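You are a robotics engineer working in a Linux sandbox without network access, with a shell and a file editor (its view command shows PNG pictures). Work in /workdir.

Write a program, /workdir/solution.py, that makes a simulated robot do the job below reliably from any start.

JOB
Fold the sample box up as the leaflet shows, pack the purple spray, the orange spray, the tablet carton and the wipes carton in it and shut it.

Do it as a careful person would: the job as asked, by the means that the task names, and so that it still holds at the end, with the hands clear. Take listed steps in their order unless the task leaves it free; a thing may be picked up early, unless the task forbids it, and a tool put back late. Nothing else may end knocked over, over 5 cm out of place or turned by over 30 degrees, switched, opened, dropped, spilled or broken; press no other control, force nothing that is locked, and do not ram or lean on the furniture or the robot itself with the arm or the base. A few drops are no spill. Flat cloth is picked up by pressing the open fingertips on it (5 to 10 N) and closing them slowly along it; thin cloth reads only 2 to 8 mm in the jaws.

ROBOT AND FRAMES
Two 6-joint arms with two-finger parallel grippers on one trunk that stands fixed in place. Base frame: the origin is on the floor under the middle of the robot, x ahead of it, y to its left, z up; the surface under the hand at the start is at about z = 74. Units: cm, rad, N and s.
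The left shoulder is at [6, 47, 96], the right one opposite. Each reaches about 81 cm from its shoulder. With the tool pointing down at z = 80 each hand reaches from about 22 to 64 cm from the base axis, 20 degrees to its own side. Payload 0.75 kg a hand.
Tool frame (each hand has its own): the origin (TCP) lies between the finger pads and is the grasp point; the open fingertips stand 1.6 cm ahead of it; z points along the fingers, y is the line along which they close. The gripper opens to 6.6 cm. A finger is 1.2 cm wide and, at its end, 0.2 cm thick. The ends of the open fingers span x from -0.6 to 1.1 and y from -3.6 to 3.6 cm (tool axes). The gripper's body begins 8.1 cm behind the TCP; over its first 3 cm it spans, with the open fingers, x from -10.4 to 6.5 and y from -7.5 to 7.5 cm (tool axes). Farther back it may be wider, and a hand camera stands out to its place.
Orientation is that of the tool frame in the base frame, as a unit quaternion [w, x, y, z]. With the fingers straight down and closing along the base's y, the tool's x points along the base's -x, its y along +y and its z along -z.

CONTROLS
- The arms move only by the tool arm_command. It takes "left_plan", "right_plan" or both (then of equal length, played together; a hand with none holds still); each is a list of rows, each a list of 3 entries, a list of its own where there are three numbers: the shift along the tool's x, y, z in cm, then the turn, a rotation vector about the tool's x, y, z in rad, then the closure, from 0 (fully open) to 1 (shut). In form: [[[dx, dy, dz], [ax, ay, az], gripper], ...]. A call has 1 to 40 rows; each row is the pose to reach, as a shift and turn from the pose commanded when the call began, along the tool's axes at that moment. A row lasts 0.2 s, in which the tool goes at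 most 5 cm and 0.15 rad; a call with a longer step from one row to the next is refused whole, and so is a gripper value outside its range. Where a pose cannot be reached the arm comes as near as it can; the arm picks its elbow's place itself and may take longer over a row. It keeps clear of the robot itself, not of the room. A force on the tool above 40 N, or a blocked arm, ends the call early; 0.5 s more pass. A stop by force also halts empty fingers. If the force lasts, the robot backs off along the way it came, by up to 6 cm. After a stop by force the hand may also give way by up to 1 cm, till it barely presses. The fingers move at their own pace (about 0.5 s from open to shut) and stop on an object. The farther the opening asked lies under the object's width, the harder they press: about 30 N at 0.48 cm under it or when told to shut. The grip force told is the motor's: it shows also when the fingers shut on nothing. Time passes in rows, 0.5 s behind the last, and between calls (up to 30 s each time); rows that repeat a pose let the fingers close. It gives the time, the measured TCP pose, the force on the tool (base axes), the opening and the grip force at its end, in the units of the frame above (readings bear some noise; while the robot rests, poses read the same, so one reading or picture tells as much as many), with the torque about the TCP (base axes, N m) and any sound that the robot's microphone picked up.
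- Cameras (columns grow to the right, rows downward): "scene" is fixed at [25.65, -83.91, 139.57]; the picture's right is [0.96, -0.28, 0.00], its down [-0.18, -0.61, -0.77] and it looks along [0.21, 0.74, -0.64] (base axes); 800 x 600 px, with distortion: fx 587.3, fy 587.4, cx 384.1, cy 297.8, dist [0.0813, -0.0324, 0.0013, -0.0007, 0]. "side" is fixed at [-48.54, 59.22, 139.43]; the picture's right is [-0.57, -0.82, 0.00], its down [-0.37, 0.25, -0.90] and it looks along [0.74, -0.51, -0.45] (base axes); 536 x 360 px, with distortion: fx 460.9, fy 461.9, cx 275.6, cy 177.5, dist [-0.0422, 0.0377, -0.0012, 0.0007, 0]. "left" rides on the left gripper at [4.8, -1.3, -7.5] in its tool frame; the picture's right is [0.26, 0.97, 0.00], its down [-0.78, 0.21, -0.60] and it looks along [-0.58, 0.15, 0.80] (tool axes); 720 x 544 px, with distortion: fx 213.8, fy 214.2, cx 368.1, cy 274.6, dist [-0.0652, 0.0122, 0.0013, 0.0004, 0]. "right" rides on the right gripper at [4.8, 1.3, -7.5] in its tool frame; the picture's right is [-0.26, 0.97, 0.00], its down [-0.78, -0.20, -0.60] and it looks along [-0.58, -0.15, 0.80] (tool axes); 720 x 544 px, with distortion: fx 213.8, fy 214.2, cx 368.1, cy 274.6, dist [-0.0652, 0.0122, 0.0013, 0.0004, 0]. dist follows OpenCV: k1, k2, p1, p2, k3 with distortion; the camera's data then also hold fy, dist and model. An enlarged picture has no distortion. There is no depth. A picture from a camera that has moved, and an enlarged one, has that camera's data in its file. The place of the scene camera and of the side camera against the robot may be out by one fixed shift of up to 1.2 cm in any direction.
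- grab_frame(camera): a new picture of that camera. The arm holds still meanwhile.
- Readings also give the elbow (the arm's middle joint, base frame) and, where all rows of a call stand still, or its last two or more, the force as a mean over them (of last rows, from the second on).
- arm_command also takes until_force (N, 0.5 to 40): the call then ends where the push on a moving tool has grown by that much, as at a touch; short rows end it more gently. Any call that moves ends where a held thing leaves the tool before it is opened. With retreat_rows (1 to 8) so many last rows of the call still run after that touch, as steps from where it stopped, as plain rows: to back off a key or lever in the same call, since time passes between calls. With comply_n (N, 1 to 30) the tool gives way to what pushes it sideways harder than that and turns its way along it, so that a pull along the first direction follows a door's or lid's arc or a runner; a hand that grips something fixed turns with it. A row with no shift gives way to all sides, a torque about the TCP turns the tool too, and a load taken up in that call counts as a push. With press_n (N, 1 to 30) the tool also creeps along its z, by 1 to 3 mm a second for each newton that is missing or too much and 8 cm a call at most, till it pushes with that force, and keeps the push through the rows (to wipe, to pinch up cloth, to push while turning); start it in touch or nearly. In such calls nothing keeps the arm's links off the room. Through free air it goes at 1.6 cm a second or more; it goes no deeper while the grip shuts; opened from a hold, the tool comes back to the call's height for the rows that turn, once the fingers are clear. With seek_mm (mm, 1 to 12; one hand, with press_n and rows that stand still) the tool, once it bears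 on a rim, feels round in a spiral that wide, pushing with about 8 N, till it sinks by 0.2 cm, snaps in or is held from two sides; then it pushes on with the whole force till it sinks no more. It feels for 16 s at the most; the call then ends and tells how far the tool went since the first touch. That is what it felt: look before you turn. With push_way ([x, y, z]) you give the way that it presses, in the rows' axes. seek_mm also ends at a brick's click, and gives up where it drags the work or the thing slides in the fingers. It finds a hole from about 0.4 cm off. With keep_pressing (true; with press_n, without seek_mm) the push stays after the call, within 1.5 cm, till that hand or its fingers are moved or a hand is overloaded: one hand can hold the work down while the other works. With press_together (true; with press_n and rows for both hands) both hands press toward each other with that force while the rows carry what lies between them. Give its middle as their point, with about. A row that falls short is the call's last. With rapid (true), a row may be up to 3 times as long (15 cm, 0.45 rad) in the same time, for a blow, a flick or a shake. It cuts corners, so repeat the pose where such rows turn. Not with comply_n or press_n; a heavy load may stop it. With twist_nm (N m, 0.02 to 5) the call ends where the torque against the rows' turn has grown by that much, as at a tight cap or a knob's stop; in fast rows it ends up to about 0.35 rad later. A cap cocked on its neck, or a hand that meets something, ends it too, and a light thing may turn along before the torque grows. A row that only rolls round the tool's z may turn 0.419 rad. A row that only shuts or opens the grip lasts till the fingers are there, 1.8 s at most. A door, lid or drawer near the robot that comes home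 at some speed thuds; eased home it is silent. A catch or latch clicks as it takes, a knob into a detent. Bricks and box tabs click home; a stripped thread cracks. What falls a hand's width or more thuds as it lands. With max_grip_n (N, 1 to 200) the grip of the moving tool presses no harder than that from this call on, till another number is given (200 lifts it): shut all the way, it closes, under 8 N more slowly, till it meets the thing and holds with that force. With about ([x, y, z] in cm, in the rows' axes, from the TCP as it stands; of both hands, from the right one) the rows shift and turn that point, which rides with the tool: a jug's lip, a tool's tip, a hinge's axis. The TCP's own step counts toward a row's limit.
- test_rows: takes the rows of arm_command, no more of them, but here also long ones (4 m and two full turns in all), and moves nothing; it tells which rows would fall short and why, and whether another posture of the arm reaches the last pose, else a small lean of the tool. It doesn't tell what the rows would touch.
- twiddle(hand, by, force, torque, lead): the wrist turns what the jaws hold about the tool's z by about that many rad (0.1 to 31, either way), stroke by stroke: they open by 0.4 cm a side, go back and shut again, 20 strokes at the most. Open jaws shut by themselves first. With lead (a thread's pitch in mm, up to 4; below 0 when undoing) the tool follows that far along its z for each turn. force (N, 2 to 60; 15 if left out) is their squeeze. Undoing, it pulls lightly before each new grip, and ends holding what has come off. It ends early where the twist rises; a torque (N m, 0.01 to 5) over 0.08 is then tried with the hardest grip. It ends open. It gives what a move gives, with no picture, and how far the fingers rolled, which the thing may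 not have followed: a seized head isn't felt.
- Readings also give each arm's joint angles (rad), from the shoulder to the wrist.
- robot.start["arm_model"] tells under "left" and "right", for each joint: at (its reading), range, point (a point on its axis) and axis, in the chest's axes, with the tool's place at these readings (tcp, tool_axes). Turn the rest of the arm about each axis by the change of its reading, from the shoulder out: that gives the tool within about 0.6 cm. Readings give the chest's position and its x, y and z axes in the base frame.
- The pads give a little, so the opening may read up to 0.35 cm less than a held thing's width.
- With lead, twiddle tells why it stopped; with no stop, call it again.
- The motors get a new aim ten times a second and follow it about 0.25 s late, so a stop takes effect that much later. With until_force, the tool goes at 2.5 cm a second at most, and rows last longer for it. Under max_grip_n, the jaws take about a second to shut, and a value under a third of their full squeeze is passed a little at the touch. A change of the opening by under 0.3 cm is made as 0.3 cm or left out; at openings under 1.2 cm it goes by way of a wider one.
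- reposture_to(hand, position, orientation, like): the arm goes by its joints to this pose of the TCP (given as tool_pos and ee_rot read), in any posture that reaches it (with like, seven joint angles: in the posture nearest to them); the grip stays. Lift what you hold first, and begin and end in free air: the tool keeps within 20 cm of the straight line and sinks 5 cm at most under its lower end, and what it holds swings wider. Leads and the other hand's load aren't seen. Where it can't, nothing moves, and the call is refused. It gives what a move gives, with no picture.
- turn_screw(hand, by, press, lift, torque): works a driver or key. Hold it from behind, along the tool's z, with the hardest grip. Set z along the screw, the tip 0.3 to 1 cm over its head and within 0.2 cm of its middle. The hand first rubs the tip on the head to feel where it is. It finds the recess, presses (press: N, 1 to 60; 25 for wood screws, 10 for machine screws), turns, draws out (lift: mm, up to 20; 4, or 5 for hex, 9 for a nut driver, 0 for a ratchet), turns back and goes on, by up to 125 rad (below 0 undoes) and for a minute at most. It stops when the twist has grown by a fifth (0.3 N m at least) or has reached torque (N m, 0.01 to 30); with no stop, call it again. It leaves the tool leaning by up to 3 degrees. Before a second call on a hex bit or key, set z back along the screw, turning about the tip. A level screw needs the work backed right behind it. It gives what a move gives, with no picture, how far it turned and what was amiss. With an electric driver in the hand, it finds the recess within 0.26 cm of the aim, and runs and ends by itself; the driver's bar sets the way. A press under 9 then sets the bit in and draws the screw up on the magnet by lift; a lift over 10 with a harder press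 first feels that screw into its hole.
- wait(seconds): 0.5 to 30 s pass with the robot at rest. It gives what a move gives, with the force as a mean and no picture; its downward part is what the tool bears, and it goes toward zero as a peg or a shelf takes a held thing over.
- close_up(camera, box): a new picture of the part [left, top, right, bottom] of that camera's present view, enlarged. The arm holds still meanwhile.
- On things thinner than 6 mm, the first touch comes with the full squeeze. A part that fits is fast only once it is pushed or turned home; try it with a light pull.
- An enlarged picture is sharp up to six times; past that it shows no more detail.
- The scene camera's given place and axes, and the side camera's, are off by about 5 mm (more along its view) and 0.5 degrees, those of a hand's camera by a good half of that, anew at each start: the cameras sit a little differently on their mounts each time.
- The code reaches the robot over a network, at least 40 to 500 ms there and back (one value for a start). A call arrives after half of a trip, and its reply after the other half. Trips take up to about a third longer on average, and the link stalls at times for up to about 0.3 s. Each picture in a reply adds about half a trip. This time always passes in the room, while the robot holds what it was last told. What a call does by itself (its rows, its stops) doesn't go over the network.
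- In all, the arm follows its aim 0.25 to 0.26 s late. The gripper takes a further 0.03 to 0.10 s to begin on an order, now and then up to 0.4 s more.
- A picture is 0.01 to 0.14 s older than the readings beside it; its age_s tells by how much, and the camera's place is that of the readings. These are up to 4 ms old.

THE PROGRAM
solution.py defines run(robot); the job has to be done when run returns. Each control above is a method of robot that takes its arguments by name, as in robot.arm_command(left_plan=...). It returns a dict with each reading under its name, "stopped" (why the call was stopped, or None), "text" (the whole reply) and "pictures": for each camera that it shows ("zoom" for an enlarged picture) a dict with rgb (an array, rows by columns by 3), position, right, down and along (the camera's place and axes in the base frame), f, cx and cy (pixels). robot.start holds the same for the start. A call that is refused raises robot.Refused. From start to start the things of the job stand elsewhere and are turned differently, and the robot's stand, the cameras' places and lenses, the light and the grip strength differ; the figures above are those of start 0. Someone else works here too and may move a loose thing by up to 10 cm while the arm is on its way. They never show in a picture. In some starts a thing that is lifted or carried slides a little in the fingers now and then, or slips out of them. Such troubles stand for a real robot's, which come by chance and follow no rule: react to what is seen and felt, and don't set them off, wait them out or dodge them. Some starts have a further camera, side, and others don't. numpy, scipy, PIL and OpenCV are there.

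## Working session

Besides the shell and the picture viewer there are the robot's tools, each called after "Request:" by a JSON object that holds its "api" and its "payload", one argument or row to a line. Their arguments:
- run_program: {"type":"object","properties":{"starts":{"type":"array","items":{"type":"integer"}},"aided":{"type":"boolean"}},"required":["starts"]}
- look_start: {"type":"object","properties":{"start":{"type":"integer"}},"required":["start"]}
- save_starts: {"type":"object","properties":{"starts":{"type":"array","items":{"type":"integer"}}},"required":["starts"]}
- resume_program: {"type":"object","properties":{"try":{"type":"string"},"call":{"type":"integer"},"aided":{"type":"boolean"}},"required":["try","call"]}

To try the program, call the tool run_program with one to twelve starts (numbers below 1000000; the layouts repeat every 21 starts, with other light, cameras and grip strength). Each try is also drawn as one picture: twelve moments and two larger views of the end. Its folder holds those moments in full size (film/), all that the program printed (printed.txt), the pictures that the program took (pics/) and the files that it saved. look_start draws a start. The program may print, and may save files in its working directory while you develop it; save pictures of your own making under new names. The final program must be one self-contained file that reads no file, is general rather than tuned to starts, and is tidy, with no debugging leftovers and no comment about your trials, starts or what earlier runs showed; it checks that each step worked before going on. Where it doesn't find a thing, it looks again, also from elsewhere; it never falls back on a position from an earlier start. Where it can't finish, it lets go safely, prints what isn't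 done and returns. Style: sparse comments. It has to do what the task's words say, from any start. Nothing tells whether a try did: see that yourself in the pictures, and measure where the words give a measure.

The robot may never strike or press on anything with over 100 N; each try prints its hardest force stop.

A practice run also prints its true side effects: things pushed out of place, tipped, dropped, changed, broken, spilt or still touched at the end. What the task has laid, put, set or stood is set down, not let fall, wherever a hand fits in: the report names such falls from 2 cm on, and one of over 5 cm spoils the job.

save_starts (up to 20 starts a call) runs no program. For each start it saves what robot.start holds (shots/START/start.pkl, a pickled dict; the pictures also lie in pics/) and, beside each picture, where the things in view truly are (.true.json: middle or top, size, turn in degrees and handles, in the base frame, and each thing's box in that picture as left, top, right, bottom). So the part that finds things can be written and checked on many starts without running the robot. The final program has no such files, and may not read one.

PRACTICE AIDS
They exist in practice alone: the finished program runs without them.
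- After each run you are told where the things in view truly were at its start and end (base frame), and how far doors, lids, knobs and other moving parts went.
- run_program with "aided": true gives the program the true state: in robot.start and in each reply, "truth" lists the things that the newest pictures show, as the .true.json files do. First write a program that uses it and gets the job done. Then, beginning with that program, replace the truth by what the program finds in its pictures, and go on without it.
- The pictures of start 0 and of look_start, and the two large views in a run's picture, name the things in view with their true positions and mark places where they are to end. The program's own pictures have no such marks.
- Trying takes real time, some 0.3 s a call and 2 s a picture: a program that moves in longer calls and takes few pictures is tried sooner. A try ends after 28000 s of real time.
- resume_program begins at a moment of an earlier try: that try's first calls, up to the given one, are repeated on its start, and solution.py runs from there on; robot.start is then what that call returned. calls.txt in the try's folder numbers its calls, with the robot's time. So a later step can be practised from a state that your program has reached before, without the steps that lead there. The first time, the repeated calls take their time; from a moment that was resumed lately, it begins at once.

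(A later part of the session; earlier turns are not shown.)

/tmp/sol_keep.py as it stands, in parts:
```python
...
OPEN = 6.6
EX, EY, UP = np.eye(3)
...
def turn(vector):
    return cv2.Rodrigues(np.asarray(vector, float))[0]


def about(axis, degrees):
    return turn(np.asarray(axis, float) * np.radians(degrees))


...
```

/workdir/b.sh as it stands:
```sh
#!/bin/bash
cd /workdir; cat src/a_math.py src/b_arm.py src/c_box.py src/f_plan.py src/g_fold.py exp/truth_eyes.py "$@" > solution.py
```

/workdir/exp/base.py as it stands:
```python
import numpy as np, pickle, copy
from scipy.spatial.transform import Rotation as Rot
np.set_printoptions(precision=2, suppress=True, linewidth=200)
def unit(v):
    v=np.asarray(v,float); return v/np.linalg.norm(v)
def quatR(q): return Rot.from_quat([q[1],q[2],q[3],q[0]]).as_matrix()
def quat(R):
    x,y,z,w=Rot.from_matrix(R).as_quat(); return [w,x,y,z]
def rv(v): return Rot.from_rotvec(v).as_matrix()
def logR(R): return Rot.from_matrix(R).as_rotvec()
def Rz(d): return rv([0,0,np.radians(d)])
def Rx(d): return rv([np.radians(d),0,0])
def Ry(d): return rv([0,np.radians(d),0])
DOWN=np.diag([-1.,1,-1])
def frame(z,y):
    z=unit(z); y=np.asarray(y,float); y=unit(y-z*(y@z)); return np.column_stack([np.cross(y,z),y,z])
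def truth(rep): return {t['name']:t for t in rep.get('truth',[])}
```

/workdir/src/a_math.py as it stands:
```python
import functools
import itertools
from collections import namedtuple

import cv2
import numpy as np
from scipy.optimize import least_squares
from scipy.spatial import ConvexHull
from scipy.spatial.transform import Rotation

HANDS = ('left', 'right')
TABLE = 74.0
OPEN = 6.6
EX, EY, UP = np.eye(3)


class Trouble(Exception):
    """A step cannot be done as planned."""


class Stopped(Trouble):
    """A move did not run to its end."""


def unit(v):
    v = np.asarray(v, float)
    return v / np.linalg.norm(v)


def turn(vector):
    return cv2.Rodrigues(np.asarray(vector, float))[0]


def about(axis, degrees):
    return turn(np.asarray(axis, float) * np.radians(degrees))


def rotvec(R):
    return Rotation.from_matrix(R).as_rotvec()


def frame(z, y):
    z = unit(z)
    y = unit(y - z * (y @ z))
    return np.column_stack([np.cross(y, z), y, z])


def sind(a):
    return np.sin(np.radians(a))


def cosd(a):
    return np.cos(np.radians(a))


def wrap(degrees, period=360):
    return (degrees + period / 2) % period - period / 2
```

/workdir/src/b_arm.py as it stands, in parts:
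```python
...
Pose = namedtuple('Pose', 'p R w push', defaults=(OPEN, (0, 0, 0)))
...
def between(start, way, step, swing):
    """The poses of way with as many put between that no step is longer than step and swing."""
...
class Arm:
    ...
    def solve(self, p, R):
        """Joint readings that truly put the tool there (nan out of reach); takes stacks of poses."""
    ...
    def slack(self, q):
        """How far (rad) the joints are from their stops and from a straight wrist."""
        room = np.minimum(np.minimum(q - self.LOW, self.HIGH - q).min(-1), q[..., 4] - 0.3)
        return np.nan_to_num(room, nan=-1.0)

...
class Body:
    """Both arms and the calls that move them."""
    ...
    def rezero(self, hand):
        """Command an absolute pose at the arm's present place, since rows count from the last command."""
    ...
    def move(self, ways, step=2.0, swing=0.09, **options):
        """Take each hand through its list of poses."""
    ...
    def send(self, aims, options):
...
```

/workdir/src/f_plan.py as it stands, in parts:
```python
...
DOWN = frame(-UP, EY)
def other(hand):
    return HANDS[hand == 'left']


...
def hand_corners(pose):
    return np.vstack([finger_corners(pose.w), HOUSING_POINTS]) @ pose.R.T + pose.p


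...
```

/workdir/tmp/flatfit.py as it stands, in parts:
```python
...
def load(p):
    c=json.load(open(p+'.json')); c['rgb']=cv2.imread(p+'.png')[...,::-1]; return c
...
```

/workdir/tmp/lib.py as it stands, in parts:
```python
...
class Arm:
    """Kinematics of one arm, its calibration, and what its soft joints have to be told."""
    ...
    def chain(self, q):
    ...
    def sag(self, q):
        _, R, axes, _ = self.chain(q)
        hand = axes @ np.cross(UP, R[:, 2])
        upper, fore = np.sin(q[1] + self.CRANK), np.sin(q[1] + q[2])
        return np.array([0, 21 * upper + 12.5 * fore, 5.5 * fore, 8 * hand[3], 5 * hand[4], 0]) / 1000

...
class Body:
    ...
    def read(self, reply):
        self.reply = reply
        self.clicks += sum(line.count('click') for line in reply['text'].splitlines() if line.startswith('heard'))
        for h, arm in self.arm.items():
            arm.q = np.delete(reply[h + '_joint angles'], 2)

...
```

```bash
cd /workdir && sed -n 290,561p src/g_fold.py; cat exp/truth_eyes.py exp/m1.py
```

```text
        return [Option((lean / 40) ** 2 + 0.2 * rank, [standing(np.array([*spot, CARD]), R)._replace(push=-UP * HOLD_FORCE)]
                       * len(folds), folds, pin=np.array([*spot, 0.0]))
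                for rank, spot in enumerate(spots) for lean, R in attitudes((0, 18, 32, 44))]

    def press(self, hand, pose, force):
        """Feel for the card under a pose, then press on it."""
        self.come_down(hand, pose)
        self.plan.go(hand, [pose._replace(push=(0, 0, 0)), pose._replace(push=-UP * 7)], step=0.5)
        miss = self.body.pose(hand).p[2] - self.body.arm[hand].want.p[2]
        if miss > 0.7:
            raise Stopped(f'the {hand} hand has come down on something')
        self.plan.nudge[hand] = np.clip(miss, -0.4, 0.4)
        self.plan.go(hand, [pose._replace(push=-UP * force)], step=0.5)

    def hold_down(self, choice, force=HOLD_FORCE):
        self.press(other(choice.hand), choice.hold.poses[0], force)

    def let_up(self, hand):
        pose = self.body.arm[hand].want
        self.body.arm[hand].trail = []
        self.body.move({hand: [shifted(pose, UP * 0.6), lifted(pose, TABLE + self.plan.clear_height())]})
        self.body.arm[hand].trail = []

    def drag(self, shift):
        by = shift @ self.plan.box.R
        options = []
        for spin, lean in itertools.product(range(0, 360, 45), LEANS):
            pose = standing(UP * CARD, about(UP, spin) @ about(EY, lean) @ DOWN, 5.0)
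            if self.plan.clears_box(Option(0, [pose], [{}])):
                pose = pose._replace(push=-UP * 9)
                options.append(Option((lean / 30) ** 2, [pose, pose._replace(p=pose.p + by)], [{}]))
        hand, option, *_ = self.plan.choose(options, may_shift=False)
        start, end = option.poses
        self.plan.park(other(hand))
        self.plan.come_over(hand, start)
        self.eyes.look(hand)
        self.press(hand, start, 9)
        self.plan.go(hand, [end], step=1.0)
        self.let_up(hand)
        self.plan.box = Box(*(self.plan.box.origin + shift)[:2], self.plan.box.yaw, self.plan.box.angles)
        self.eyes.look(hand)

    def stroke(self, chain, spots, goal, grip=FOLD_GRIP):
        """Roll a flap toward the angle goal, as far as one stroke goes."""
        def options():
            strokes = [Stroke(self.plan.box, chain, goal, along) for along in spots]
            return [stroke.option(0.1 * rank + (a / 40) ** 2 + (b / 50) ** 2 + abs(b - a) / 60, a * way, (b - a) * way, side)
                    for rank, stroke in enumerate(strokes) for a, b in SWINGS for way in (1, -1) for side in (1, -1)]

        hand, option, *_ = self.prepare(options)
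        stroke, go = Stroke(self.plan.box, chain, goal, *option.args), self.plan.go
        self.press(hand, stroke.pose(stroke.LEVEL, OPEN), stroke.force)
        pressed = [stroke.pose(tilt, w, stroke.force) for _, tilt, w in stroke.course]
        log = f' nudge {self.plan.nudge[hand]:.2f}'
        if stroke.flat:
            tight = pressed[-1].w - 1.0
            go(hand, [pressed[0]._replace(w=tight)], max_grip_n=8)
            for low, high, force in ((-9, 2, 8), (2, 16, grip - 1.5), (16, 28, grip - 4.5), (28, 99, grip - 7.5)):
                part = [a._replace(w=tight) for a, (_, tilt, _) in zip(pressed, stroke.course) if low < tilt <= high]
                if part:
                    go(hand, part, max_grip_n=force)
                    log += f' {self.eyes.angle(chain):.0f}/{self.body.opening(hand)}/{self.body.squeeze(hand):.0f}N'
            stroke.course[-1] = (*stroke.course[-1][:2], self.body.opening(hand))
            self.body.arm[hand].want = self.body.arm[hand].want._replace(w=self.body.opening(hand))
        else:
            go(hand, [a._replace(w=a.w - 0.2) for a in pressed], max_grip_n=25)
            log += f' {self.eyes.angle(chain):.0f}/{self.body.opening(hand)}({pressed[-1].w:.2f})/{self.body.squeeze(hand):.0f}N'
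        go(hand, stroke.way_out())
        self.let_up(hand)
        self.plan.box = self.plan.box.folded(stroke.folds(stroke.gained))
        self.eyes.look(hand)
        self.eyes.note(f'{hand} lean {stroke.lean}{stroke.swing:+} plan {stroke.bent:.0f}{log}', chain)
        return stroke.bent

    def crease(self, chain, low, high, bend, most=178):
        """Bend again and again till the creases rest between low and high degrees in all."""
        wanted, self.plan.failed = (low + high) / 2, []
        goal = wanted / SET + YIELD * len(chain)
        for _ in range(8):
            if sum(self.plan.box.angles[name] for name in chain) >= low:
                return
            if (self.attempt(bend, min(goal, most)) or 0) > min(goal, most) - 3:
                goal = min(goal, most) + (wanted - sum(self.plan.box.angles[name] for name in chain)) / SET
                most += 4
        raise Trouble(f'the {chain[0]} does not stay up')

    def raise_flap(self, chain, spots, low, high, most=178):
        self.crease(chain, low, high, lambda goal: self.stroke(chain, spots, goal), most)

    def sweep_ear(self, ear, goal):
        """One hand holds the floor down; the other's shut fingers take the ear round."""
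        def sweep(R, count):
            box = self.plan.box
            angles = np.linspace(box.angles[ear], goal, count)
            return [ear_pose(box, ear, angles[0], R, 0.9)] + [ear_pose(box, ear, a, R) for a in angles[1:]], angles

        def options():
            found = []
            for lean, R in attitudes((0, 18, 32)):
                poses, angles = sweep(R, 4)
                found.append(Option((lean / 30) ** 2, poses, [{ear: a} for a in angles], [ear, PANELS[ear].parent], None, R))
            return found

        end = PANELS[ear].out[1]
        spots = [(0, -end * 4), (-np.sign(PANELS[ear].hinge[0]) * 4, -end * 3), (0, -end * 7), (0, 0)]
        choice = self.prepare(options, HANDS, lambda: self.holds(spots))
        self.hold_down(choice)
        poses, angles = sweep(choice.option.args, 16)
        self.come_down(choice.hand, poses[0])
        self.plan.go(choice.hand, poses, step=1.0)
        bent = self.eyes.angle([ear]), self.eyes.angle([PANELS[ear].parent])
        self.plan.go(choice.hand, [a for a, angle in zip(poses, angles) if angle > rest_of(goal) - 25][::-1], step=1.5)
        self.let_up(choice.hand)
        self.let_up(other(choice.hand))
        self.plan.box = self.plan.box.folded({ear: rest_of(goal)})
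        self.eyes.look(choice.hand)
        self.eyes.note(f'{choice.hand} ear plan {goal:.0f} bent {bent}', [ear, PANELS[ear].parent])
        return goal

    def fold_ear(self, ear, low=85, high=108):
        self.crease([ear], low, high, lambda goal: self.sweep_ear(ear, goal))

    def wall_grips(self, marks='+-', tilt=-8):
        """Ways to take a side wall between the fingers."""
        found = []
        for mark, along, lean, side in itertools.product(marks, (0, -3, 3), LEANS, (1, -1)):
            cut = Section(['side' + mark], along, lean, side)
            R = about(cut.axis, tilt) @ about(cut.out, lean) @ frame(-UP, cut.out * side)
            pose = standing(cut.foot - cut.out * 2 * sind(tilt) + UP * 2.0, R)._replace(w=5.0)
            found.append(Option((lean / 30) ** 2, [pose, shifted(pose, UP * 3)], [{}], cut.chain, team=mark))
        return found

    def straighten(self, mark):
        """Pinch a side wall upright."""
        hand, option, *_ = self.prepare(lambda: self.wall_grips(mark, 3))
        grip = option.poses[0]
        self.come_down(hand, grip)
        self.plan.go(hand, [grip, grip._replace(w=0.0), grip._replace(w=0.0), grip], max_grip_n=200)
        self.let_up(hand)
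        self.eyes.look(hand)
        self.eyes.note(f'{hand} straighten', ['side+', 'side-'])

    def prise_front(self):
        """One hand lifts the box by a side wall, so that the other gets a finger under the front flap."""
        def options():
            return [Prise(along * sign, lean, side).option((lean / 30) ** 2 + (8 - along) / 3, mark)
                    for mark, sign in (('+', 1), ('-', -1)) for along in (8.0, 2.5) for lean in LEANS[:7] for side in (1, -1)]

        choice = self.prepare(options, HANDS, lambda: self.wall_grips('+-', 0))
        hand, holder, poses, go = choice.hand, other(choice.hand), choice.option.args.poses, self.plan.go
        self.come_down(hand, poses[0])
        go(hand, poses[:1])
        grip = choice.hold.poses[0]
        self.come_down(holder, grip)
        shut = grip._replace(w=0.0)
        go(holder, [grip, shut, shut, shifted(shut, UP * 2.8)], step=1.0, max_grip_n=200)
        self.eyes.note(f'  lifted {holder} {choice.hold.team} op {self.body.opening(holder)} N {self.body.squeeze(holder)}', ['side+', 'side-'])
        self.eyes.zoom((0, 12, 1))
        go(hand, poses[1:2], step=0.7)
        go(holder, [shut, shut._replace(push=-UP * 14)], step=1.0)
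        self.eyes.note('  down', FRONT_CHAIN + ['side+', 'side-'])
        go(hand, poses[2:], step=1.0)
        self.eyes.note('  up', FRONT_CHAIN + ['side+', 'side-'])
        go(hand, poses[-2:4:-1] + [shifted(poses[5], EY * 2.5)], step=1.5)
        self.let_up(hand)
        go(holder, [shut, grip, grip])
        self.let_up(holder)
        self.plan.box = self.plan.box.folded({'front': rest_of(58)})
        self.eyes.look(hand)
        self.eyes.note(f'{hand} prise', FRONT_CHAIN + ['side+', 'side-'])

    def roll_front(self):
        def options():
            return [Roll(self.plan.box, 0, lean, side).option((lean / 30) ** 2) for lean in LEANS for side in (1, -1)]

        choice = self.prepare(options, HANDS, lambda: self.holds([(0, -3), (0, -5.5), (4, -3), (-4, -3)]))
        hand, chosen = choice.hand, choice.option.args
        push = Roll(self.plan.box, chosen.along, chosen.lean, chosen.side)
        self.hold_down(choice, PIN_FORCE)
        self.come_down(hand, push.poses[0])
        for a in range(2, len(push.poses), 5):
            self.plan.go(hand, push.poses[a:a + 5], step=1.0, max_grip_n=30)
            st = push.states[a:a + 5][-1]
            self.eyes.note(f'  {st["front"]:.0f},{st["rim"]:.0f} op {self.body.opening(hand)} N {self.body.squeeze(hand)} F {np.round(self.body.reply[hand + "_force"])} {self.body.reply.get("sound", "")}', FRONT_CHAIN + ['side+', 'side-', 'fore ear+', 'fore ear-'])
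        pinch, clicks = push.poses[-1]._replace(w=0.3), self.body.clicks
        self.plan.go(hand, [pinch] * 3)
        self.plan.go(hand, [pinch] * 3, max_grip_n=10)
        for force, depth in ((13, 0), (18, 0.3), (22, 0.7), (22, 1.2)):
            self.plan.go(hand, [shifted(pinch, -UP * depth)._replace(push=-UP * force)] * 2)
            self.eyes.note(f'  seat op {self.body.opening(hand)} N {self.body.squeeze(hand)} clicks {self.body.clicks}', FRONT_CHAIN)
            if self.body.clicks >= clicks + 2:
                break
        self.plan.go(hand, [shifted(pinch, -UP * depth)._replace(w=2.4)] * 2, max_grip_n=200)
        self.let_up(hand)
        self.let_up(other(hand))
        self.plan.box = self.plan.box.folded(LOCKED)
        self.eyes.look(hand)
        self.eyes.note(f'{hand} front lean {chosen.lean}', FRONT_CHAIN)

    def lift_lid(self):
        def options():
            return [Lift(self.plan.box, mark, side, top, top - less).option((90 - top) / 10 + (top - less) / 30)
                    for mark, side, top, less in itertools.product('+-', (1, -1), (88, 78, 68), (62, 54, 46))]

        def holds():
            return [hold._replace(team=top) for top in (88, 78, 68)
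                    for hold in self.holds([(0, -2), (-5, -1), (5, -1), (-5.5, 2), (5.5, 2)], [{}, {'back': top, 'lid': 5}, {}])]

        choice = self.prepare(options, HANDS, holds)
        hand, go = choice.hand, self.plan.go
        lift = Lift(self.plan.box, *choice.option.args)
        self.hold_down(choice)
        grip = shifted(lift.poses[0], 0)
        self.come_down(hand, grip._replace(w=2.5))
        go(hand, [grip._replace(w=2.5)] + [grip] * 5, max_grip_n=12)
        for a in (0, 7, 14):
            go(hand, lift.poses[a:a + 7], step=1.5)
            self.eyes.zoom((0, -10, 5), 100, 'side')
            self.eyes.note(f'  lifted {lift.args} op {self.body.opening(hand)} {lift.states[a:a + 7][-1]["back"]:.0f}', LID_NAMES)
        loose = shifted(lift.poses[10], 0)._replace(w=2.5)
        go(hand, lift.poses[:9:-1], step=1.5)
        go(hand, [loose, loose, shifted(loose, -loose.R[:, 2] * 4)], step=1.5, max_grip_n=200)
        self.plan.box = self.plan.box.folded({'back': rest_of(lift.args[2])})
        self.let_up(hand)
        self.let_up(other(hand))
        self.eyes.look(hand)
        self.eyes.zoom((0, -10, 5), 100, 'side')
        self.eyes.note('lift', LID_NAMES)

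    def push_lid(self):
        def options():
            return [Push(self.plan.box, lean, side, tilt).option((lean / 30) ** 2 + (tilt + 55) / 20)
                    for lean in LEANS[:7] for side in (1, -1) for tilt in (-55, -45)]

        def holds():
            return [Option((lean / 40) ** 2, [standing(np.array([0, 7.8, 5.2]), R)] * 3, [{}, lid_state(Push.HELD), {}],
                           FRONT_CHAIN + ['fore ear+', 'fore ear-'])
                    for lean, R in attitudes((36, 44, 54)) if R[1, 2] < -0.5]

        choice = self.prepare(options, HANDS, holds)
        hand, holder, go, chosen = choice.hand, other(choice.hand), self.plan.go, choice.option.args
        self.eyes.zoom((0, -10, 5), 100, 'side')
        self.eyes.note(f'before {chosen.lean} {chosen.tilt} {choice.hold.poses[0].R.round(1).tolist()}', LID_NAMES)
        push = Push(self.plan.box, chosen.lean, chosen.side, chosen.tilt)
        self.hold_down(choice)
        self.come_down(hand, push.first)
        go(hand, [push.pose(total, 3) for total in push.totals], step=1.5)

        def see(text):
            self.eyes.zoom((0, 0, 4), 60, 'side')
            self.eyes.note(f'  {text} F {np.round(self.body.reply[hand + "_force"])} off {np.round(self.body.pose(hand).p - self.body.arm[hand].want.p, 2)} clicks {self.body.clicks}', LID_NAMES[:5])
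        see('held')
        R = choice.hold.poses[0].R
        go(holder, [shifted(choice.hold.poses[0], UP * 0.5), tuck_pose(R, 10.2, 7.3)], step=1.0)
        self.body.trim(holder)
        go(hand, [push.pose(Push.AJAR, 4)], step=0.5)
        see('ajar')
        go(holder, [tuck_pose(R, 6.7, 7.2)._replace(push=-EY * 3)], step=0.5)
        see('pushed')
        self.body.move({holder: self.plan.box.poses([tuck_pose(R, 6.8, 5.8)._replace(push=-EY * 3)]),
                        hand: self.plan.box.poses([push.pose(Push.TUCKED, 6)])}, step=0.5)
        see('tucked')
        go(holder, [tuck_pose(R, 8.5, 6.5), tuck_pose(R, 13, 10)], step=1.0)
        see('off')
        for total, force in ((174, 6), (180, 8), (180, 12)):
            go(hand, [push.pose(total, force)] * 2, step=0.7)
            see(f'{total} {force}')
        self.plan.box = self.plan.box.folded(lid_state(180))
        go(hand, [push.pose(180), shifted(push.pose(180), UP * 7)], step=1.0)
        see('lid')
        self.body.read(self.body.robot.wait(seconds=20))
        see('later')
TRUE = {'front': 'front wall', 'rim': 'wall top', 'inner': 'inner wall', 'back': 'back wall', 'lid': 'lid', 'flap': 'lid flap'}
for m, sd in (('+', 'left'), ('-', 'right')):
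    TRUE.update({'side' + m: sd + ' side', 'fore ear' + m: sd + ' front ear', 'rear ear' + m: sd + ' back ear', 'wing' + m: sd + ' lid wing'})
CAL9 = {'left': [-0.05, 0.49, 0.16, 0.06, -1.98, 0.02, -0.47, 0.07, 0.56, -0.36, 0.15, 0], 'right': [0.91, -0.19, -0.02, -2.82, -1.13, -1.08, -0.27, 0.09, 0.14, 0.11, 0.48, 0.04]}
np.set_printoptions(precision=2, suppress=True, linewidth=200)
def true_box(reply, old=None):
    T = {t['name']: t for t in reply.get('truth', [])}
    ang = dict(old.angles) if old else dict.fromkeys(CREASES, 0.)
    for k, n in TRUE.items():
        if 'sample box ' + n in T: ang[k] = T['sample box ' + n]['now']
    if 'sample box' not in T: return Box(old.x, old.y, old.yaw, ang)
    b = T['sample box']
    return Box(*b['centre'][:2], wrap(b['yaw'] - 180), ang)
def brief(box, names=None):
    return f'({box.x:.1f},{box.y:.1f},{box.yaw:.0f}) ' + ' '.join(f'{k}={v:.0f}' for k, v in box.angles.items() if (k in names if names else abs(v) > 1))
class TruthEyes:
    def __init__(self, plan):
        self.plan, self.body, self.robot = plan, plan.body, plan.body.robot
        for h in HANDS: self.body.arm[h].calibrate(np.array(CAL9[h]) * ([np.pi / 180] * 6 + [1] * 3 + [np.pi / 180] * 3))
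        plan.home = Box(38.3, -8.9, -4); plan.table_edge = 22.0
        plan.box = Box(*globals().get('BOX', (38.3, -8.9, -4))).folded(globals().get('ANGLES', {}))
        if type(self.robot).__name__ != 'Mock': plan.box = true_box(self.robot.start, plan.box)
    def look(self, hand):
        self.plan.box = true_box(self.robot.grab_frame(camera=hand), self.plan.box)
    def zoom(self, p=(0, 0, 2), half=70, cam='scene'):
        c = self.robot.start['pictures'].get(cam) or self.robot.grab_frame(camera=cam)['pictures'][cam]; v = self.plan.box.world(p) - c['position']
        u, w = c['cx'] + c['f'] * (v @ c['right']) / (v @ c['along']), c['cy'] + c['f'] * (v @ c['down']) / (v @ c['along'])
        self.plan.box = true_box(self.robot.close_up(camera=cam, box=[int(u - half), int(w - half * .75), int(u + half), int(w + half * .75)]), self.plan.box)
    def note(self, text, names=None):
        print(text, '|', brief(true_box(self.body.reply, self.plan.box), names))
    def angle(self, names):
        b = true_box(self.body.reply, self.plan.box); return round(sum(b.angles[n] for n in names))
def begin(robot):
    if 'left_joint angles' not in robot.start: robot.start = {**robot.wait(seconds=.5), **robot.start}
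    body = Body(robot); plan = Planner(body); eyes = TruthEyes(plan)
    return body, plan, eyes, Folder(plan, eyes)
def run(robot):
    body,plan,eyes,f=begin(robot)
    for m in '+-':
        f.raise_flap(['side' + m], (0, 3, -3, 5.5, -5.5), 87, 101, 165)
    for ear in ('fore ear+', 'fore ear-', 'rear ear+', 'rear ear-'):
        f.fold_ear(ear)
    for m in '+-':
        if plan.box.angles['side' + m] < 86: f.straighten(m)
    f.prise_front()
    for m in '+-':
        if plan.box.angles['side' + m] < 86: f.straighten(m)
    f.roll_front()
    for m in '+-':
        f.raise_flap(['wing' + m], (0, 2, -2), 78, 92, 166)
    f.raise_flap(['flap'], (0, 3, -3), 60, 78, 166)
    f.lift_lid()
    f.push_lid()
```

```bash
cd /workdir
cat exp/m15.py exp/raw.py; cat mock.py | head -80
```

```text
def run(robot):
    body=Body(robot)
    for h in ('right','left'):
        arm=body.arm[h]; d=np.array([.62,-.785*arm.side,0])
        at=lambda r: Pose(arm.base*[1,1,0]+d*r+UP*92,DOWN)
        o=other(h); body.move({o:[Pose(np.array([27.,36*body.arm[o].side,100]),DOWN)]},step=4)
        for step in ((.25,1,3) if h=='right' else (1,)):
            body.rezero(h); body.move({h:[at(40),at(44)]},step=3)
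            F=np.linalg.norm(body.reply[h+'_force']); lag=(arm.q-arm.goal)[:3]*1000
            try: body.move({h:[at(55.5)]},step=step); t='ok'
            except Stopped as e: t=str(e)[20:110].replace('the force on the tool passed its limit','')
            p=body.pose(h).p; span=np.linalg.norm(p+UP*20-arm.base)
            print(h,step,f'F44 {F:.0f} exp {arm.reading(arm.solve(at(44).p,DOWN),np.array([0,1,-1,0,1,0]),0):.0f} miss',lag.round(0),f'span {span:.1f} F {np.linalg.norm(body.reply[h+"_force"]):.0f} model {arm.reading(arm.q,np.array([0,1,-1,0,1,0]),0):.0f}',t[:50])
def raw(robot, body, hand, shift=(0, 0, 0), rot=(0, 0, 0), w=None, n=4, **kw):
    R = body.pose(hand).R
    w = body.opening(hand) if w is None else w
    rows = [[(R.T @ np.array(shift, float) * min((i + 1) / max(n - 1, 1), 1)).tolist(), (R.T @ np.array(rot, float) * min((i + 1) / max(n - 1, 1), 1)).tolist(), float(np.clip(1 - w / OPEN, 0, 1))] for i in range(n)]
    body.read(robot.arm_command(**{hand + '_plan': rows}, **kw))
    return state(body, hand)
def state(body, hand):
    r = body.reply
    extra = [l for l in r['text'].split('\n') if not l.startswith(('left', 'right', 'chest', 'time_s', 'stops so', 'truth'))]
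    return f"op {body.opening(hand)} N {body.squeeze(hand)} F {np.round(r[hand + '_force'])} z {body.pose(hand).p[2]:.2f} {str(extra)[:200]}"
"""kinematics-only stand-in to catch crashes and reach errors: python3 mock.py START [start.pkl]"""
import sys,json,runpy,os,pickle
exec(open('/workdir/exp/base.py').read()); exec(open('/workdir/exp/kin.py').read())
class Mock:
    class Refused(Exception): pass
    def __init__(s,n):
        s.start=pickle.load(open(f'/workdir/shots/{n}/start.pkl','rb')); T={}
        for c in ['scene','left','right','side']:
            for t in json.load(open(f'/workdir/shots/{n}/pics/000_{c}.true.json'))['things']: T[t['name']]=t
        s.start['truth']=list(T.values()); s.T=[]; s.t=0; s.K={h:Kin(h) for h in('left','right')}; s.calls=0
        s.cmd={h:(np.array(s.start[h+'_tool_pos']),DOWN) for h in s.K}; s.q={h:joints(s.start,h) for h in s.K}; s.g={h:0 for h in s.K}
    def rep(s):
        s.calls+=1; r={'stopped':None,'text':'time','time_s':round(s.t,1),'truth':s.T,'pictures':{}}
        for h in s.K:
            q=s.q[h].copy(); q[1]+=0.018; p,R=s.K[h].fk(q)
            r.update({h+'_tool_pos':p.tolist(),h+'_ee_rot':quat(R),h+'_joint angles':np.insert(q,2,0).tolist(),h+'_force':[0,0,0],h+'_ft_torque':[0,0,0],h+'_opening':6.6*(1-s.g[h]),h+'_finger_force':0})
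        return r
    def arm_command(s,left_plan=None,right_plan=None,**k):
        for h,P in(('left',left_plan),('right',right_plan)):
            if not P: continue
            assert 1<=len(P)<=40; p0,R0=s.cmd[h]; pp,RR=p0,R0
            for d,a,g in P:
                p,R=p0+R0@d,R0@rv(a); assert 0<=g<=1
                if np.linalg.norm(p-pp)>5 or np.linalg.norm(logR(RR.T@R))>.15: raise s.Refused(f'step {np.linalg.norm(p-pp)} {np.linalg.norm(logR(RR.T@R))}')
                q=s.K[h].ik(p,R,s.q[h]); assert q is not None,(h,p); s.q[h]=q; pp,RR=p,R; s.g[h]=g
            s.cmd[h]=(p,R); n=len(P)
        s.t+=n*.2+1; return s.rep()
    def reposture_to(s,hand,position,orientation,like=None):
        s.cmd[hand]=(np.array(position),quatR(orientation)); s.q[hand]=s.K[hand].ik(*s.cmd[hand]); assert s.q[hand] is not None; s.t+=2; return s.rep()
    def test_rows(s,**k): return {'text':'ok'}
    def wait(s,seconds): s.t+=seconds; return s.rep()
    def grab_frame(s,camera): return {'pictures':{camera:s.start['pictures'][camera]},'truth':s.T}
    def close_up(s,camera,box): return {'pictures':{'zoom':s.start['pictures'][camera]},'truth':s.T}
if __name__=='__main__':
    m=Mock(int(sys.argv[1])); os.makedirs('/tmp/mk',exist_ok=True); os.chdir('/tmp/mk')
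    runpy.run_path('/workdir/solution.py')['run'](m); print('mock ok',m.t,m.calls)
```

```bash
cd /workdir && cat > exp/m16.py <<'EOF'
import pickle
def run(robot):
    body=Body(robot); rng=np.random.default_rng(1); log=[]
    for h in ('right','left'):
        arm=body.arm[h]; o=other(h); body.move({o:[Pose(np.array([27.,36*body.arm[o].side,100]),DOWN)]},step=4)
        for site in range(9):
            while True:
                p=np.array([rng.uniform(26,52),arm.side*rng.uniform(-8,25),rng.uniform(84,88)])
                R=about(rng.normal(size=3)*[1,1,0]*.7,22)@about(UP,rng.uniform(-60,60))@DOWN
                if arm.slack(arm.solve(p,R))>.2 and R[2,2]<-.75 and hand_corners(Pose(p,R))[:,0].min()>20: break
            body.rezero(h); body.move({h:[Pose(p,R)]},step=4,swing=.13)
            for k in range(9):
                P=Pose(p+rng.normal(size=3)*.9,R@turn(rng.normal(size=3)*.03))
                if arm.slack(arm.solve(P.p,P.R))<.05: continue
                rows=between(Pose(*arm.told),[P],1.5,.09)
                try: body.send({h:[(a.p,a.R,OPEN) for a in rows]},{})
                except Stopped as e: print(e); body.rezero(h); continue
                r=body.reply
                log.append((h,site,arm.solve(P.p,P.R),arm.q.copy(),r[h+'_force'],r[h+'_ft_torque']))
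    pickle.dump(log,open('ident.pkl','wb'))
EOF
./b.sh exp/m16.py && python3 mock.py 9
```

```text
Traceback (most recent call last):
  File "/workdir/solution.py", line 260, in send
    self.read(self.robot.arm_command(**plans, **options))
              ~~~~~~~~~~~~~~~~~~~~~~^^^^^^^^^^^^^^^^^^^^
  File "/workdir/mock.py", line 24, in arm_command
    if np.linalg.norm(p-pp)>5 or np.linalg.norm(logR(RR.T@R))>.15: raise s.Refused(f'step {np.linalg.norm(p-pp)} {np.linalg.norm(logR(RR.T@R))}')
                                                                   ^^^^^^^^^^^^^^^^^^^^^^^^^^^^^^^^^^^^^^^^^^^^^^^^^^^^^^^^^^^^^^^^^^^^^^^^^^^^^^
Mock.Refused: step 3.5871354391690238 0.15461509727344963

During handling of the above exception, another exception occurred:

Traceback (most recent call last):
  File "/workdir/mock.py", line 36, in <module>
    runpy.run_path('/workdir/solution.py')['run'](m); print('mock ok',m.t,m.calls)
    ~~~~~~~~~~~~~~~~~~~~~~~~~~~~~~~~~~~~~~~~~~~~~^^^
  File "/workdir/solution.py", line 1233, in run
    body.rezero(h); body.move({h:[Pose(p,R)]},step=4,swing=.13)
                    ~~~~~~~~~^^^^^^^^^^^^^^^^^^^^^^^^^^^^^^^^^^
  File "/workdir/solution.py", line 243, in move
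    self.send({h: aims[h][:n] for h in ways}, options)
    ~~~~~~~~~^^^^^^^^^^^^^^^^^^^^^^^^^^^^^^^^^^^^^^^^^
  File "/workdir/solution.py", line 262, in send
    raise Stopped(f'a move was refused: {why}')
<run_path>.Stopped: a move was refused: step 3.5871354391690238 0.15461509727344963
```

```bash
cd /workdir && sed -i 's/swing=.13)/swing=.1)/' exp/m16.py && ./b.sh exp/m16.py && python3 mock.py 9
```

```text
Traceback (most recent call last):
  File "/workdir/solution.py", line 260, in send
    self.read(self.robot.arm_command(**plans, **options))
              ~~~~~~~~~~~~~~~~~~~~~~^^^^^^^^^^^^^^^^^^^^
  File "/workdir/mock.py", line 24, in arm_command
    if np.linalg.norm(p-pp)>5 or np.linalg.norm(logR(RR.T@R))>.15: raise s.Refused(f'step {np.linalg.norm(p-pp)} {np.linalg.norm(logR(RR.T@R))}')
                                                                   ^^^^^^^^^^^^^^^^^^^^^^^^^^^^^^^^^^^^^^^^^^^^^^^^^^^^^^^^^^^^^^^^^^^^^^^^^^^^^^
Mock.Refused: step 5.633748233586058 0.0949892969485977

During handling of the above exception, another exception occurred:

Traceback (most recent call last):
  File "/workdir/mock.py", line 36, in <module>
    runpy.run_path('/workdir/solution.py')['run'](m); print('mock ok',m.t,m.calls)
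    ~~~~~~~~~~~~~~~~~~~~~~~~~~~~~~~~~~~~~~~~~~~~~^^^
  File "/workdir/solution.py", line 1227, in run
    arm=body.arm[h]; o=other(h); body.move({o:[Pose(np.array([27.,36*body.arm[o].side,100]),DOWN)]},step=4)
                                 ~~~~~~~~~^^^^^^^^^^^^^^^^^^^^^^^^^^^^^^^^^^^^^^^^^^^^^^^^^^^^^^^^^^^^^^^^^
  File "/workdir/solution.py", line 243, in move
    self.send({h: aims[h][:n] for h in ways}, options)
    ~~~~~~~~~^^^^^^^^^^^^^^^^^^^^^^^^^^^^^^^^^^^^^^^^^
  File "/workdir/solution.py", line 262, in send
    raise Stopped(f'a move was refused: {why}')
<run_path>.Stopped: a move was refused: step 5.633748233586058 0.0949892969485977
```

```bash
cd /workdir && sed -i 's/step=4,swing=.1)/step=2.5,swing=.085)/; s/step=4)/step=2.5)/' exp/m16.py && ./b.sh exp/m16.py && python3 mock.py 9
```

```text
mock ok 323.79999999999956 201
```

Request:
{"api": "run_program", "payload": {
  "starts": [9,3]
}}

```text
start 9: the program ran to its end; ended at 250 s after 383 calls; force stops 0; side effects: none; picture: runs/065_start9/film.png
truly, at the start (base frame, cm): sample box middle [38.3, -8.9, 74.1], turned 176.0 degrees; purple spray middle [27.6, 26.2, 76.1], turned -92.0 degrees; sample box inside top [38.3, -9.1, 74.3], turned 176.0 degrees; orange spray middle [27.4, 19.8, 76.1], turned -92.0 degrees; tablet carton middle [50.3, 14.1, 75.1], turned 4.0 degrees; wipes carton middle [51.7, 25.2, 75.0], turned 37.0 degrees; bottle rest middle [27.4, 23.0, 74.6], turned -92.0 degrees; sample box right side middle [26.3, -8.1, 74.1], turned to 0.0 degrees (shut 90.0, open 0.0); sample box right front ear middle [27.0, 2.6, 74.1], turned to -0.0 degrees (shut 90.0, open 0.0); sample box inner wall middle [39.4, 7.0, 74.1], turned to 0.0 degrees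 (shut 90.0, open 0.0); sample box right back ear middle [25.6, -18.6, 74.1], turned to 0.0 degrees (shut 90.0, open 0.0); sample box front wall middle [39.0, 1.6, 74.1], turned to -0.0 degrees (shut 90.0, open 0.0); sample box wall top middle [39.2, 4.4, 74.1], turned to -0.0 degrees (shut 90.0, open 0.0); sample box back wall middle [37.6, -19.5, 74.1], turned to -0.0 degrees (shut 90.0, open 0.0); sample box left side middle [50.3, -9.7, 74.1], turned to 0.0 degrees (shut 90.0, open 0.0); sample box right lid wing middle [25.9, -29.1, 74.1], turned to 0.0 degrees (shut 90.0, open 0.0)
truly, at the end (base frame, cm): sample box middle [38.3, -8.9, 74.1], turned 176.0 degrees; purple spray middle [27.6, 26.2, 76.1], turned -92.0 degrees; sample box inside top [38.3, -9.1, 74.3], turned 176.0 degrees; orange spray middle [27.4, 19.8, 76.1], turned -92.0 degrees; tablet carton middle [50.3, 14.1, 75.1], turned 4.0 degrees; wipes carton middle [51.7, 25.2, 75.0], turned 37.0 degrees; sample box inner wall middle [39.4, 7.0, 74.1], turned to 0.0 degrees (shut 90.0, open 0.0); sample box wall top middle [39.2, 4.4, 74.1], turned to -0.0 degrees (shut 90.0, open 0.0); sample box left front ear middle [51.0, 1.0, 74.1], turned to -0.0 degrees (shut 90.0, open 0.0); sample box front wall middle [39.0, 1.6, 74.1], turned to -0.0 degrees (shut 90.0, open 0.0); bottle rest middle [27.4, 23.0, 74.6], turned -92.0 degrees; sample box right front ear middle [27.0, 2.6, 74.1], turned to -0.0 degrees (shut 90.0, open 0.0); sample box left side middle [50.3, -9.7, 74.1], turned to 0.0 degrees (shut 90.0, open 0.0); sample box right lid wing middle [25.9, -29.1, 74.1], turned to 0.0 degrees (shut 90.0, open 0.0); sample box lid flap middle [36.3, -39.1, 74.1], turned to 0.0 degrees (shut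 90.0, open 0.0); sample box lid middle [36.9, -29.5, 74.1], turned to 0.0 degrees (shut 90.0, open 0.0)
truly, parts that move: sample box right side turns from 90 (shut) to 0 (open) degrees: 0 at the start, 0 to 0 on the way, 0 at the end; sample box right front ear turns from 90 (shut) to 0 (open) degrees: -0 at the start, -0 to -0 on the way, -0 at the end; sample box inner wall turns from 90 (shut) to 0 (open) degrees: 0 at the start, 0 to 0 on the way, 0 at the end; sample box right back ear turns from 90 (shut) to 0 (open) degrees: 0 at the start, 0 to 0 on the way, 0 at the end; sample box front wall turns from 90 (shut) to 0 (open) degrees: -0 at the start, -0 to -0 on the way, -0 at the end; sample box wall top turns from 90 (shut) to 0 (open) degrees: -0 at the start, -0 to -0 on the way, -0 at the end; sample box back wall turns from 90 (shut) to 0 (open) degrees: -0 at the start, -0 to -0 on the way, -0 at the end; sample box left side turns from 90 (shut) to 0 (open) degrees: 0 at the start, 0 to 0 on the way, 0 at the end

start 3: the program ran to its end; ended at 277 s after 383 calls; force stops 0; side effects: none; picture: runs/065_start3/film.png
truly, at the start (base frame, cm): sample box middle [44.8, -18.3, 74.1], turned -178.0 degrees; purple spray middle [40.4, 10.7, 76.1], turned 85.0 degrees; sample box inside top [44.8, -18.4, 74.3], turned -178.0 degrees; orange spray middle [41.0, 17.0, 76.1], turned 85.0 degrees; tablet carton middle [56.7, 2.7, 75.1], turned 110.0 degrees; wipes carton middle [61.8, 14.6, 75.0], turned -139.0 degrees; sample box right side middle [32.7, -18.6, 74.1], turned to 0.0 degrees (shut 90.0, open 0.0); sample box right front ear middle [32.4, -7.9, 74.1], turned to -0.0 degrees (shut 90.0, open 0.0); bottle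 rest middle [40.8, 13.8, 74.6], turned 85.0 degrees; sample box front wall middle [44.5, -7.7, 74.1], turned to -0.0 degrees (shut 90.0, open 0.0); sample box wall top middle [44.4, -4.9, 74.1], turned to -0.0 degrees (shut 90.0, open 0.0); sample box inner wall middle [44.3, -2.3, 74.1], turned to 0.0 degrees (shut 90.0, open 0.0); sample box right back ear middle [33.0, -29.1, 74.1], turned to 0.0 degrees (shut 90.0, open 0.0); sample box back wall middle [45.1, -28.8, 74.1], turned to -0.0 degrees (shut 90.0, open 0.0); sample box left front ear middle [56.5, -7.2, 74.1], turned to -0.0 degrees (shut 90.0, open 0.0); sample box left side middle [56.8, -17.9, 74.1], turned to 0.0 degrees (shut 90.0, open 0.0)
truly, at the end (base frame, cm): sample box middle [44.8, -18.3, 74.1], turned -178.0 degrees; purple spray middle [40.4, 10.7, 76.1], turned 85.0 degrees; sample box inside top [44.8, -18.4, 74.3], turned -178.0 degrees; orange spray middle [41.0, 17.0, 76.1], turned 85.0 degrees; tablet carton middle [56.7, 2.7, 75.1], turned 110.0 degrees; wipes carton middle [61.8, 14.6, 75.0], turned -139.0 degrees; bottle rest middle [40.8, 13.8, 74.6], turned 85.0 degrees; sample box inner wall middle [44.3, -2.3, 74.1], turned to 0.0 degrees (shut 90.0, open 0.0); sample box wall top middle [44.4, -4.9, 74.1], turned to -0.0 degrees (shut 90.0, open 0.0); sample box front wall middle [44.5, -7.7, 74.1], turned to -0.0 degrees (shut 90.0, open 0.0); sample box left front ear middle [56.5, -7.2, 74.1], turned to -0.0 degrees (shut 90.0, open 0.0); sample box right lid wing middle [34.3, -39.5, 74.1], turned to 0.0 degrees (shut 90.0, open 0.0); sample box right front ear middle [32.4, -7.9, 74.1], turned to -0.0 degrees (shut 90.0, open 0.0); sample box right back ear middle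 [33.0, -29.1, 74.1], turned to 0.0 degrees (shut 90.0, open 0.0); sample box right side middle [32.7, -18.6, 74.1], turned to 0.0 degrees (shut 90.0, open 0.0); sample box lid middle [45.4, -38.9, 74.1], turned to 0.0 degrees (shut 90.0, open 0.0)
truly, parts that move: sample box right side turns from 90 (shut) to 0 (open) degrees: 0 at the start, 0 to 0 on the way, 0 at the end; sample box right front ear turns from 90 (shut) to 0 (open) degrees: -0 at the start, -0 to -0 on the way, -0 at the end; sample box front wall turns from 90 (shut) to 0 (open) degrees: -0 at the start, -0 to -0 on the way, -0 at the end; sample box wall top turns from 90 (shut) to 0 (open) degrees: -0 at the start, -0 to -0 on the way, -0 at the end; sample box inner wall turns from 90 (shut) to 0 (open) degrees: 0 at the start, 0 to 0 on the way, 0 at the end; sample box right back ear turns from 90 (shut) to 0 (open) degrees: 0 at the start, 0 to 0 on the way, 0 at the end; sample box back wall turns from 90 (shut) to 0 (open) degrees: -0 at the start, -0 to -0 on the way, -0 at the end; sample box left front ear turns from 90 (shut) to 0 (open) degrees: -0 at the start, -0 to -0 on the way, -0 at the end
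```

```bash
cd /workdir && ./lib.sh; cat > tmp/id1.py <<'EOF'
exec(open('/workdir/tmp/lib.py').read())
import pickle,glob
import matplotlib
EOF
python3 -c "import matplotlib" ; find runs/065_start9 -name '*.pkl'; cat lib.sh
cat > tmp/id1.py <<'EOF'
exec(open('/workdir/tmp/lib.py').read())
import pickle,glob
np.set_printoptions(precision=2,suppress=True,linewidth=200)
img=np.full((4*220,6*260,3),255,'u1'); row=0
for s in (9,3):
    log=pickle.load(open(glob.glob(f'runs/065_start{s}/**/ident.pkl',recursive=True)[0],'rb'))
    for h in ('right','left'):
        arm=Arm(h); D=[];T=[];G=[];Q=[]
        for hh,site,qc,q,F,M in log:
            if hh!=h: continue
            p,R,axes,pts=arm.chain(q)
            tau=-(np.cross(axes,p-pts)/100@F+axes@M)
            D.append(qc-q);T.append(tau);G.append(arm.sag(q));Q.append(q)
        D,T,G,Q=map(np.array,(D,T,G,Q))
        out=[]
        for j in range(6):
            d=(D[:,j]+G[:,j])*1000; t=T[:,j]
            k=np.polyfit(d,t,1); res=np.std(t-np.polyval(k,d))
            out.append(f'K{k[0]*1000:.0f} t0 {k[1]:.2f} res {res:.2f} d[{np.percentile(d,5):.1f},{np.percentile(d,95):.1f}] t[{np.percentile(t,5):.2f},{np.percentile(t,95):.2f}]')
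            sx=110/np.abs(d).max(); sy=100/np.abs(t).max()
            cv2.line(img,(j*260,row*220+110),(j*260+250,row*220+110),(200,200,200)); cv2.line(img,(j*260+130,row*220),(j*260+130,row*220+215),(200,200,200))
            for a,b in zip(d,t): cv2.circle(img,(int(j*260+130+a*sx),int(row*220+110-b*sy)),2,(0,0,200),-1)
        print(s,h); print('  '+'\n  '.join(out)); row+=1
cv2.imwrite('tmp/id.png',img)
EOF
python3 tmp/id1.py
```

```text
runs/065_start9/ident.pkl
#!/bin/bash
cd /workdir; cat src/[a-z]_*.py exp/truth_eyes.py > tmp/lib.py
9 right
  K95 t0 0.02 res 0.83 d[-4.1,5.1] t[-1.54,1.75]
  K-31 t0 -0.66 res 1.69 d[-27.7,27.2] t[-3.11,2.17]
  K470 t0 -0.46 res 2.09 d[-15.6,15.4] t[-6.96,6.88]
  K14 t0 -0.01 res 0.30 d[-6.1,5.4] t[-0.53,0.52]
  K-331 t0 0.10 res 2.72 d[-12.9,9.6] t[-4.92,5.29]
  K4 t0 -0.01 res 0.04 d[-7.2,10.0] t[-0.06,0.06]
9 left
  K37 t0 -0.06 res 0.98 d[-3.9,4.7] t[-1.82,1.58]
  K-11 t0 -0.69 res 1.66 d[-22.8,24.2] t[-3.33,1.95]
  K394 t0 -0.05 res 2.09 d[-15.7,13.7] t[-5.87,5.94]
  K-8 t0 0.02 res 0.26 d[-7.3,6.0] t[-0.34,0.48]
  K-246 t0 0.34 res 2.59 d[-8.7,10.3] t[-4.22,5.05]
  K0 t0 0.00 res 0.04 d[-8.2,10.3] t[-0.06,0.05]
3 right
  K82 t0 0.03 res 0.92 d[-4.8,5.2] t[-1.80,1.89]
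  K-38 t0 -0.77 res 1.76 d[-24.6,26.4] t[-3.71,1.97]
  K454 t0 -0.10 res 1.69 d[-17.9,14.6] t[-7.20,6.88]
  K5 t0 -0.03 res 0.33 d[-5.4,6.1] t[-0.57,0.55]
  K-353 t0 0.31 res 2.58 d[-9.7,11.3] t[-4.96,5.35]
  K3 t0 -0.00 res 0.04 d[-7.8,10.2] t[-0.07,0.06]
3 left
  K34 t0 -0.05 res 1.11 d[-4.9,5.9] t[-2.22,1.56]
  K-13 t0 -0.66 res 1.83 d[-26.2,27.2] t[-3.69,2.33]
  K443 t0 0.02 res 2.29 d[-14.5,12.7] t[-6.56,6.52]
  K-5 t0 0.03 res 0.28 d[-8.0,6.3] t[-0.40,0.52]
  K-301 t0 0.63 res 2.91 d[-8.9,9.4] t[-5.25,5.75]
  K-1 t0 0.01 res 0.03 d[-7.3,11.2] t[-0.04,0.06]Traceback (most recent call last):
  File "<string>", line 1, in <module>
    import matplotlib
ModuleNotFoundError: No module named 'matplotlib'
```

```bash
cd /workdir && cat > tmp/id2.py <<'EOF'
exec(open('/workdir/tmp/lib.py').read())
import pickle,glob
np.set_printoptions(precision=2,suppress=True,linewidth=200)
for s in (9,3):
    log=pickle.load(open(glob.glob(f'runs/065_start{s}/**/ident.pkl',recursive=True)[0],'rb'))
    for h in ('right','left'):
        arm=Arm(h); rows={k:[] for k in ('pinv','three','full','threeW')}; Y=[];Ms=[]
        for hh,site,qc,q,F,M in log:
            if hh!=h: continue
            p,R,axes,pts=arm.chain(q); L=np.cross(axes,p-pts)/100; d=qc-q+arm.sag(q)
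            W=np.cross(axes,pts[3]-pts)/100
            maps={'pinv':np.linalg.pinv(L),'three':np.hstack([np.linalg.inv(L[:3]),np.zeros((3,3))]),'full':np.linalg.inv(np.hstack([L,axes]))[:3],'threeW':np.hstack([np.linalg.inv(W[:3]),np.zeros((3,3))])}
            for k,A in maps.items(): rows[k].append(np.hstack([-A*d,-A*np.sign(d)*0,-A]))
            Y.append(F);Ms.append(M)
        Y=np.concatenate(Y); print(s,h,'rms F',Y.std().round(1),'M',np.std(Ms).round(2))
        for k in rows:
            A=np.vstack(rows[k]); c=np.linalg.lstsq(A,Y,rcond=None)[0]; print('  ',k,'res',np.std(Y-A@c).round(2),c[:6].round(0),c[12:])
EOF
python3 tmp/id2.py
```

```text
9 right rms F 11.7 M 0.23
   pinv res 4.79 [146. 107. 781. 200. 187.   0.] [ 0.83 -1.12 -0.23 -1.97 -0.57  0.  ]
   three res 5.29 [ 85.  66. 333.   0.  -0.   0.] [-0.02 -0.66 -0.37  0.    0.    0.  ]
   full res 3.09 [  84.  134.  159. -104.  -34.   -8.] [ 0.15 -1.05 -0.56 -0.47 -0.22 -0.12]
   threeW res 3.12 [ 78. 137. 147.  -0.   0.   0.] [-0.02 -0.86 -0.36  0.    0.    0.  ]
9 left rms F 10.0 M 0.17
   pinv res 4.92 [ 95. 114. 655. 157. 205.  -0.] [-0.97  0.1  -1.26  2.72  1.49  0.  ]
   three res 5.26 [ 58. 101. 226.  -0.  -0.   0.] [-0.04 -0.47  0.09  0.    0.    0.  ]
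   full res 4.2 [ 92. 132. 111. 126. -51. -38.] [ 1.03 -0.92 -0.37 -1.23 -0.17 -1.07]
   threeW res 4.26 [ 69. 136.  93.   0.  -0.   0.] [-0.04 -0.65 -0.04  0.    0.    0.  ]
3 right rms F 11.8 M 0.23
   pinv res 4.08 [131.  85. 753. 305. 148.  -0.] [-1.87 -0.71 -0.63  4.58  0.47  0.  ]
   three res 4.77 [ 63.  36. 348.   0.  -0.   0.] [ 0.05 -0.78 -0.14  0.    0.    0.  ]
   full res 2.82 [ 85. 110. 175. 138. -38.  -1.] [-1.37 -0.65 -0.02  0.3   0.31  1.37]
   threeW res 2.94 [ 77. 114. 161.   0.   0.   0.] [-0.04 -0.91 -0.26  0.    0.    0.  ]
3 left rms F 11.3 M 0.21
   pinv res 5.82 [ 77. 110. 670. 123. 133.   0.] [ 0.19 -0.32 -0.27 -0.58  0.19  0.  ]
   three res 5.86 [ 46.  91. 275.  -0.   0.   0.] [-0.02 -0.47  0.    0.    0.    0.  ]
   full res 4.45 [ 134.  133.  125.  237.  -18. -149.] [-0.8  -0.44  0.1   1.24  0.21  1.13]
   threeW res 4.59 [ 70. 133. 117.   0.   0.   0.] [-0.03 -0.67 -0.21  0.    0.    0.  ]
```

```bash
cd /workdir && cat > tmp/id3.py <<'EOF'
exec(open('/workdir/tmp/lib.py').read())
import pickle,glob
np.set_printoptions(precision=2,suppress=True,linewidth=200)
img=np.full((4*200,6*240,3),255,'u1'); row=0
for s in (9,3):
    log=pickle.load(open(glob.glob(f'runs/065_start{s}/**/ident.pkl',recursive=True)[0],'rb'))
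    for h in ('right','left'):
        arm=Arm(h); D=[];T=[];S=[]
        for hh,site,qc,q,F,M in log:
            if hh!=h: continue
            p,R,axes,pts=arm.chain(q)
            W=np.cross(axes,pts[3]-pts)/100
            D.append(qc-q+arm.sag(q));T.append(np.r_[-W[:3]@F,-axes[3:]@M]);S.append(site)
        D,T=np.array(D)*1000,np.array(T)
        for j in range(6):
            d,t=D[:,j],T[:,j]; sx=110/np.abs(d).max(); sy=90/np.abs(t).max()
            cv2.line(img,(j*240,row*200+100),(j*240+230,row*200+100),(200,200,200)); cv2.line(img,(j*240+120,row*200),(j*240+120,row*200+195),(200,200,200))
            cv2.putText(img,f'{np.abs(d).max():.0f}mr {np.abs(t).max():.2f}Nm',(j*240,row*200+14),0,.45,(0,0,0))
            for a,b,c in zip(d,t,S): cv2.circle(img,(int(j*240+120+a*sx),int(row*200+100-b*sy)),2,((c*97)%256,(c*53)%200,(c*171+80)%256),-1)
        row+=1
cv2.imwrite('tmp/id.png',img)
EOF
python3 tmp/id3.py
```

```text
(no output)
```

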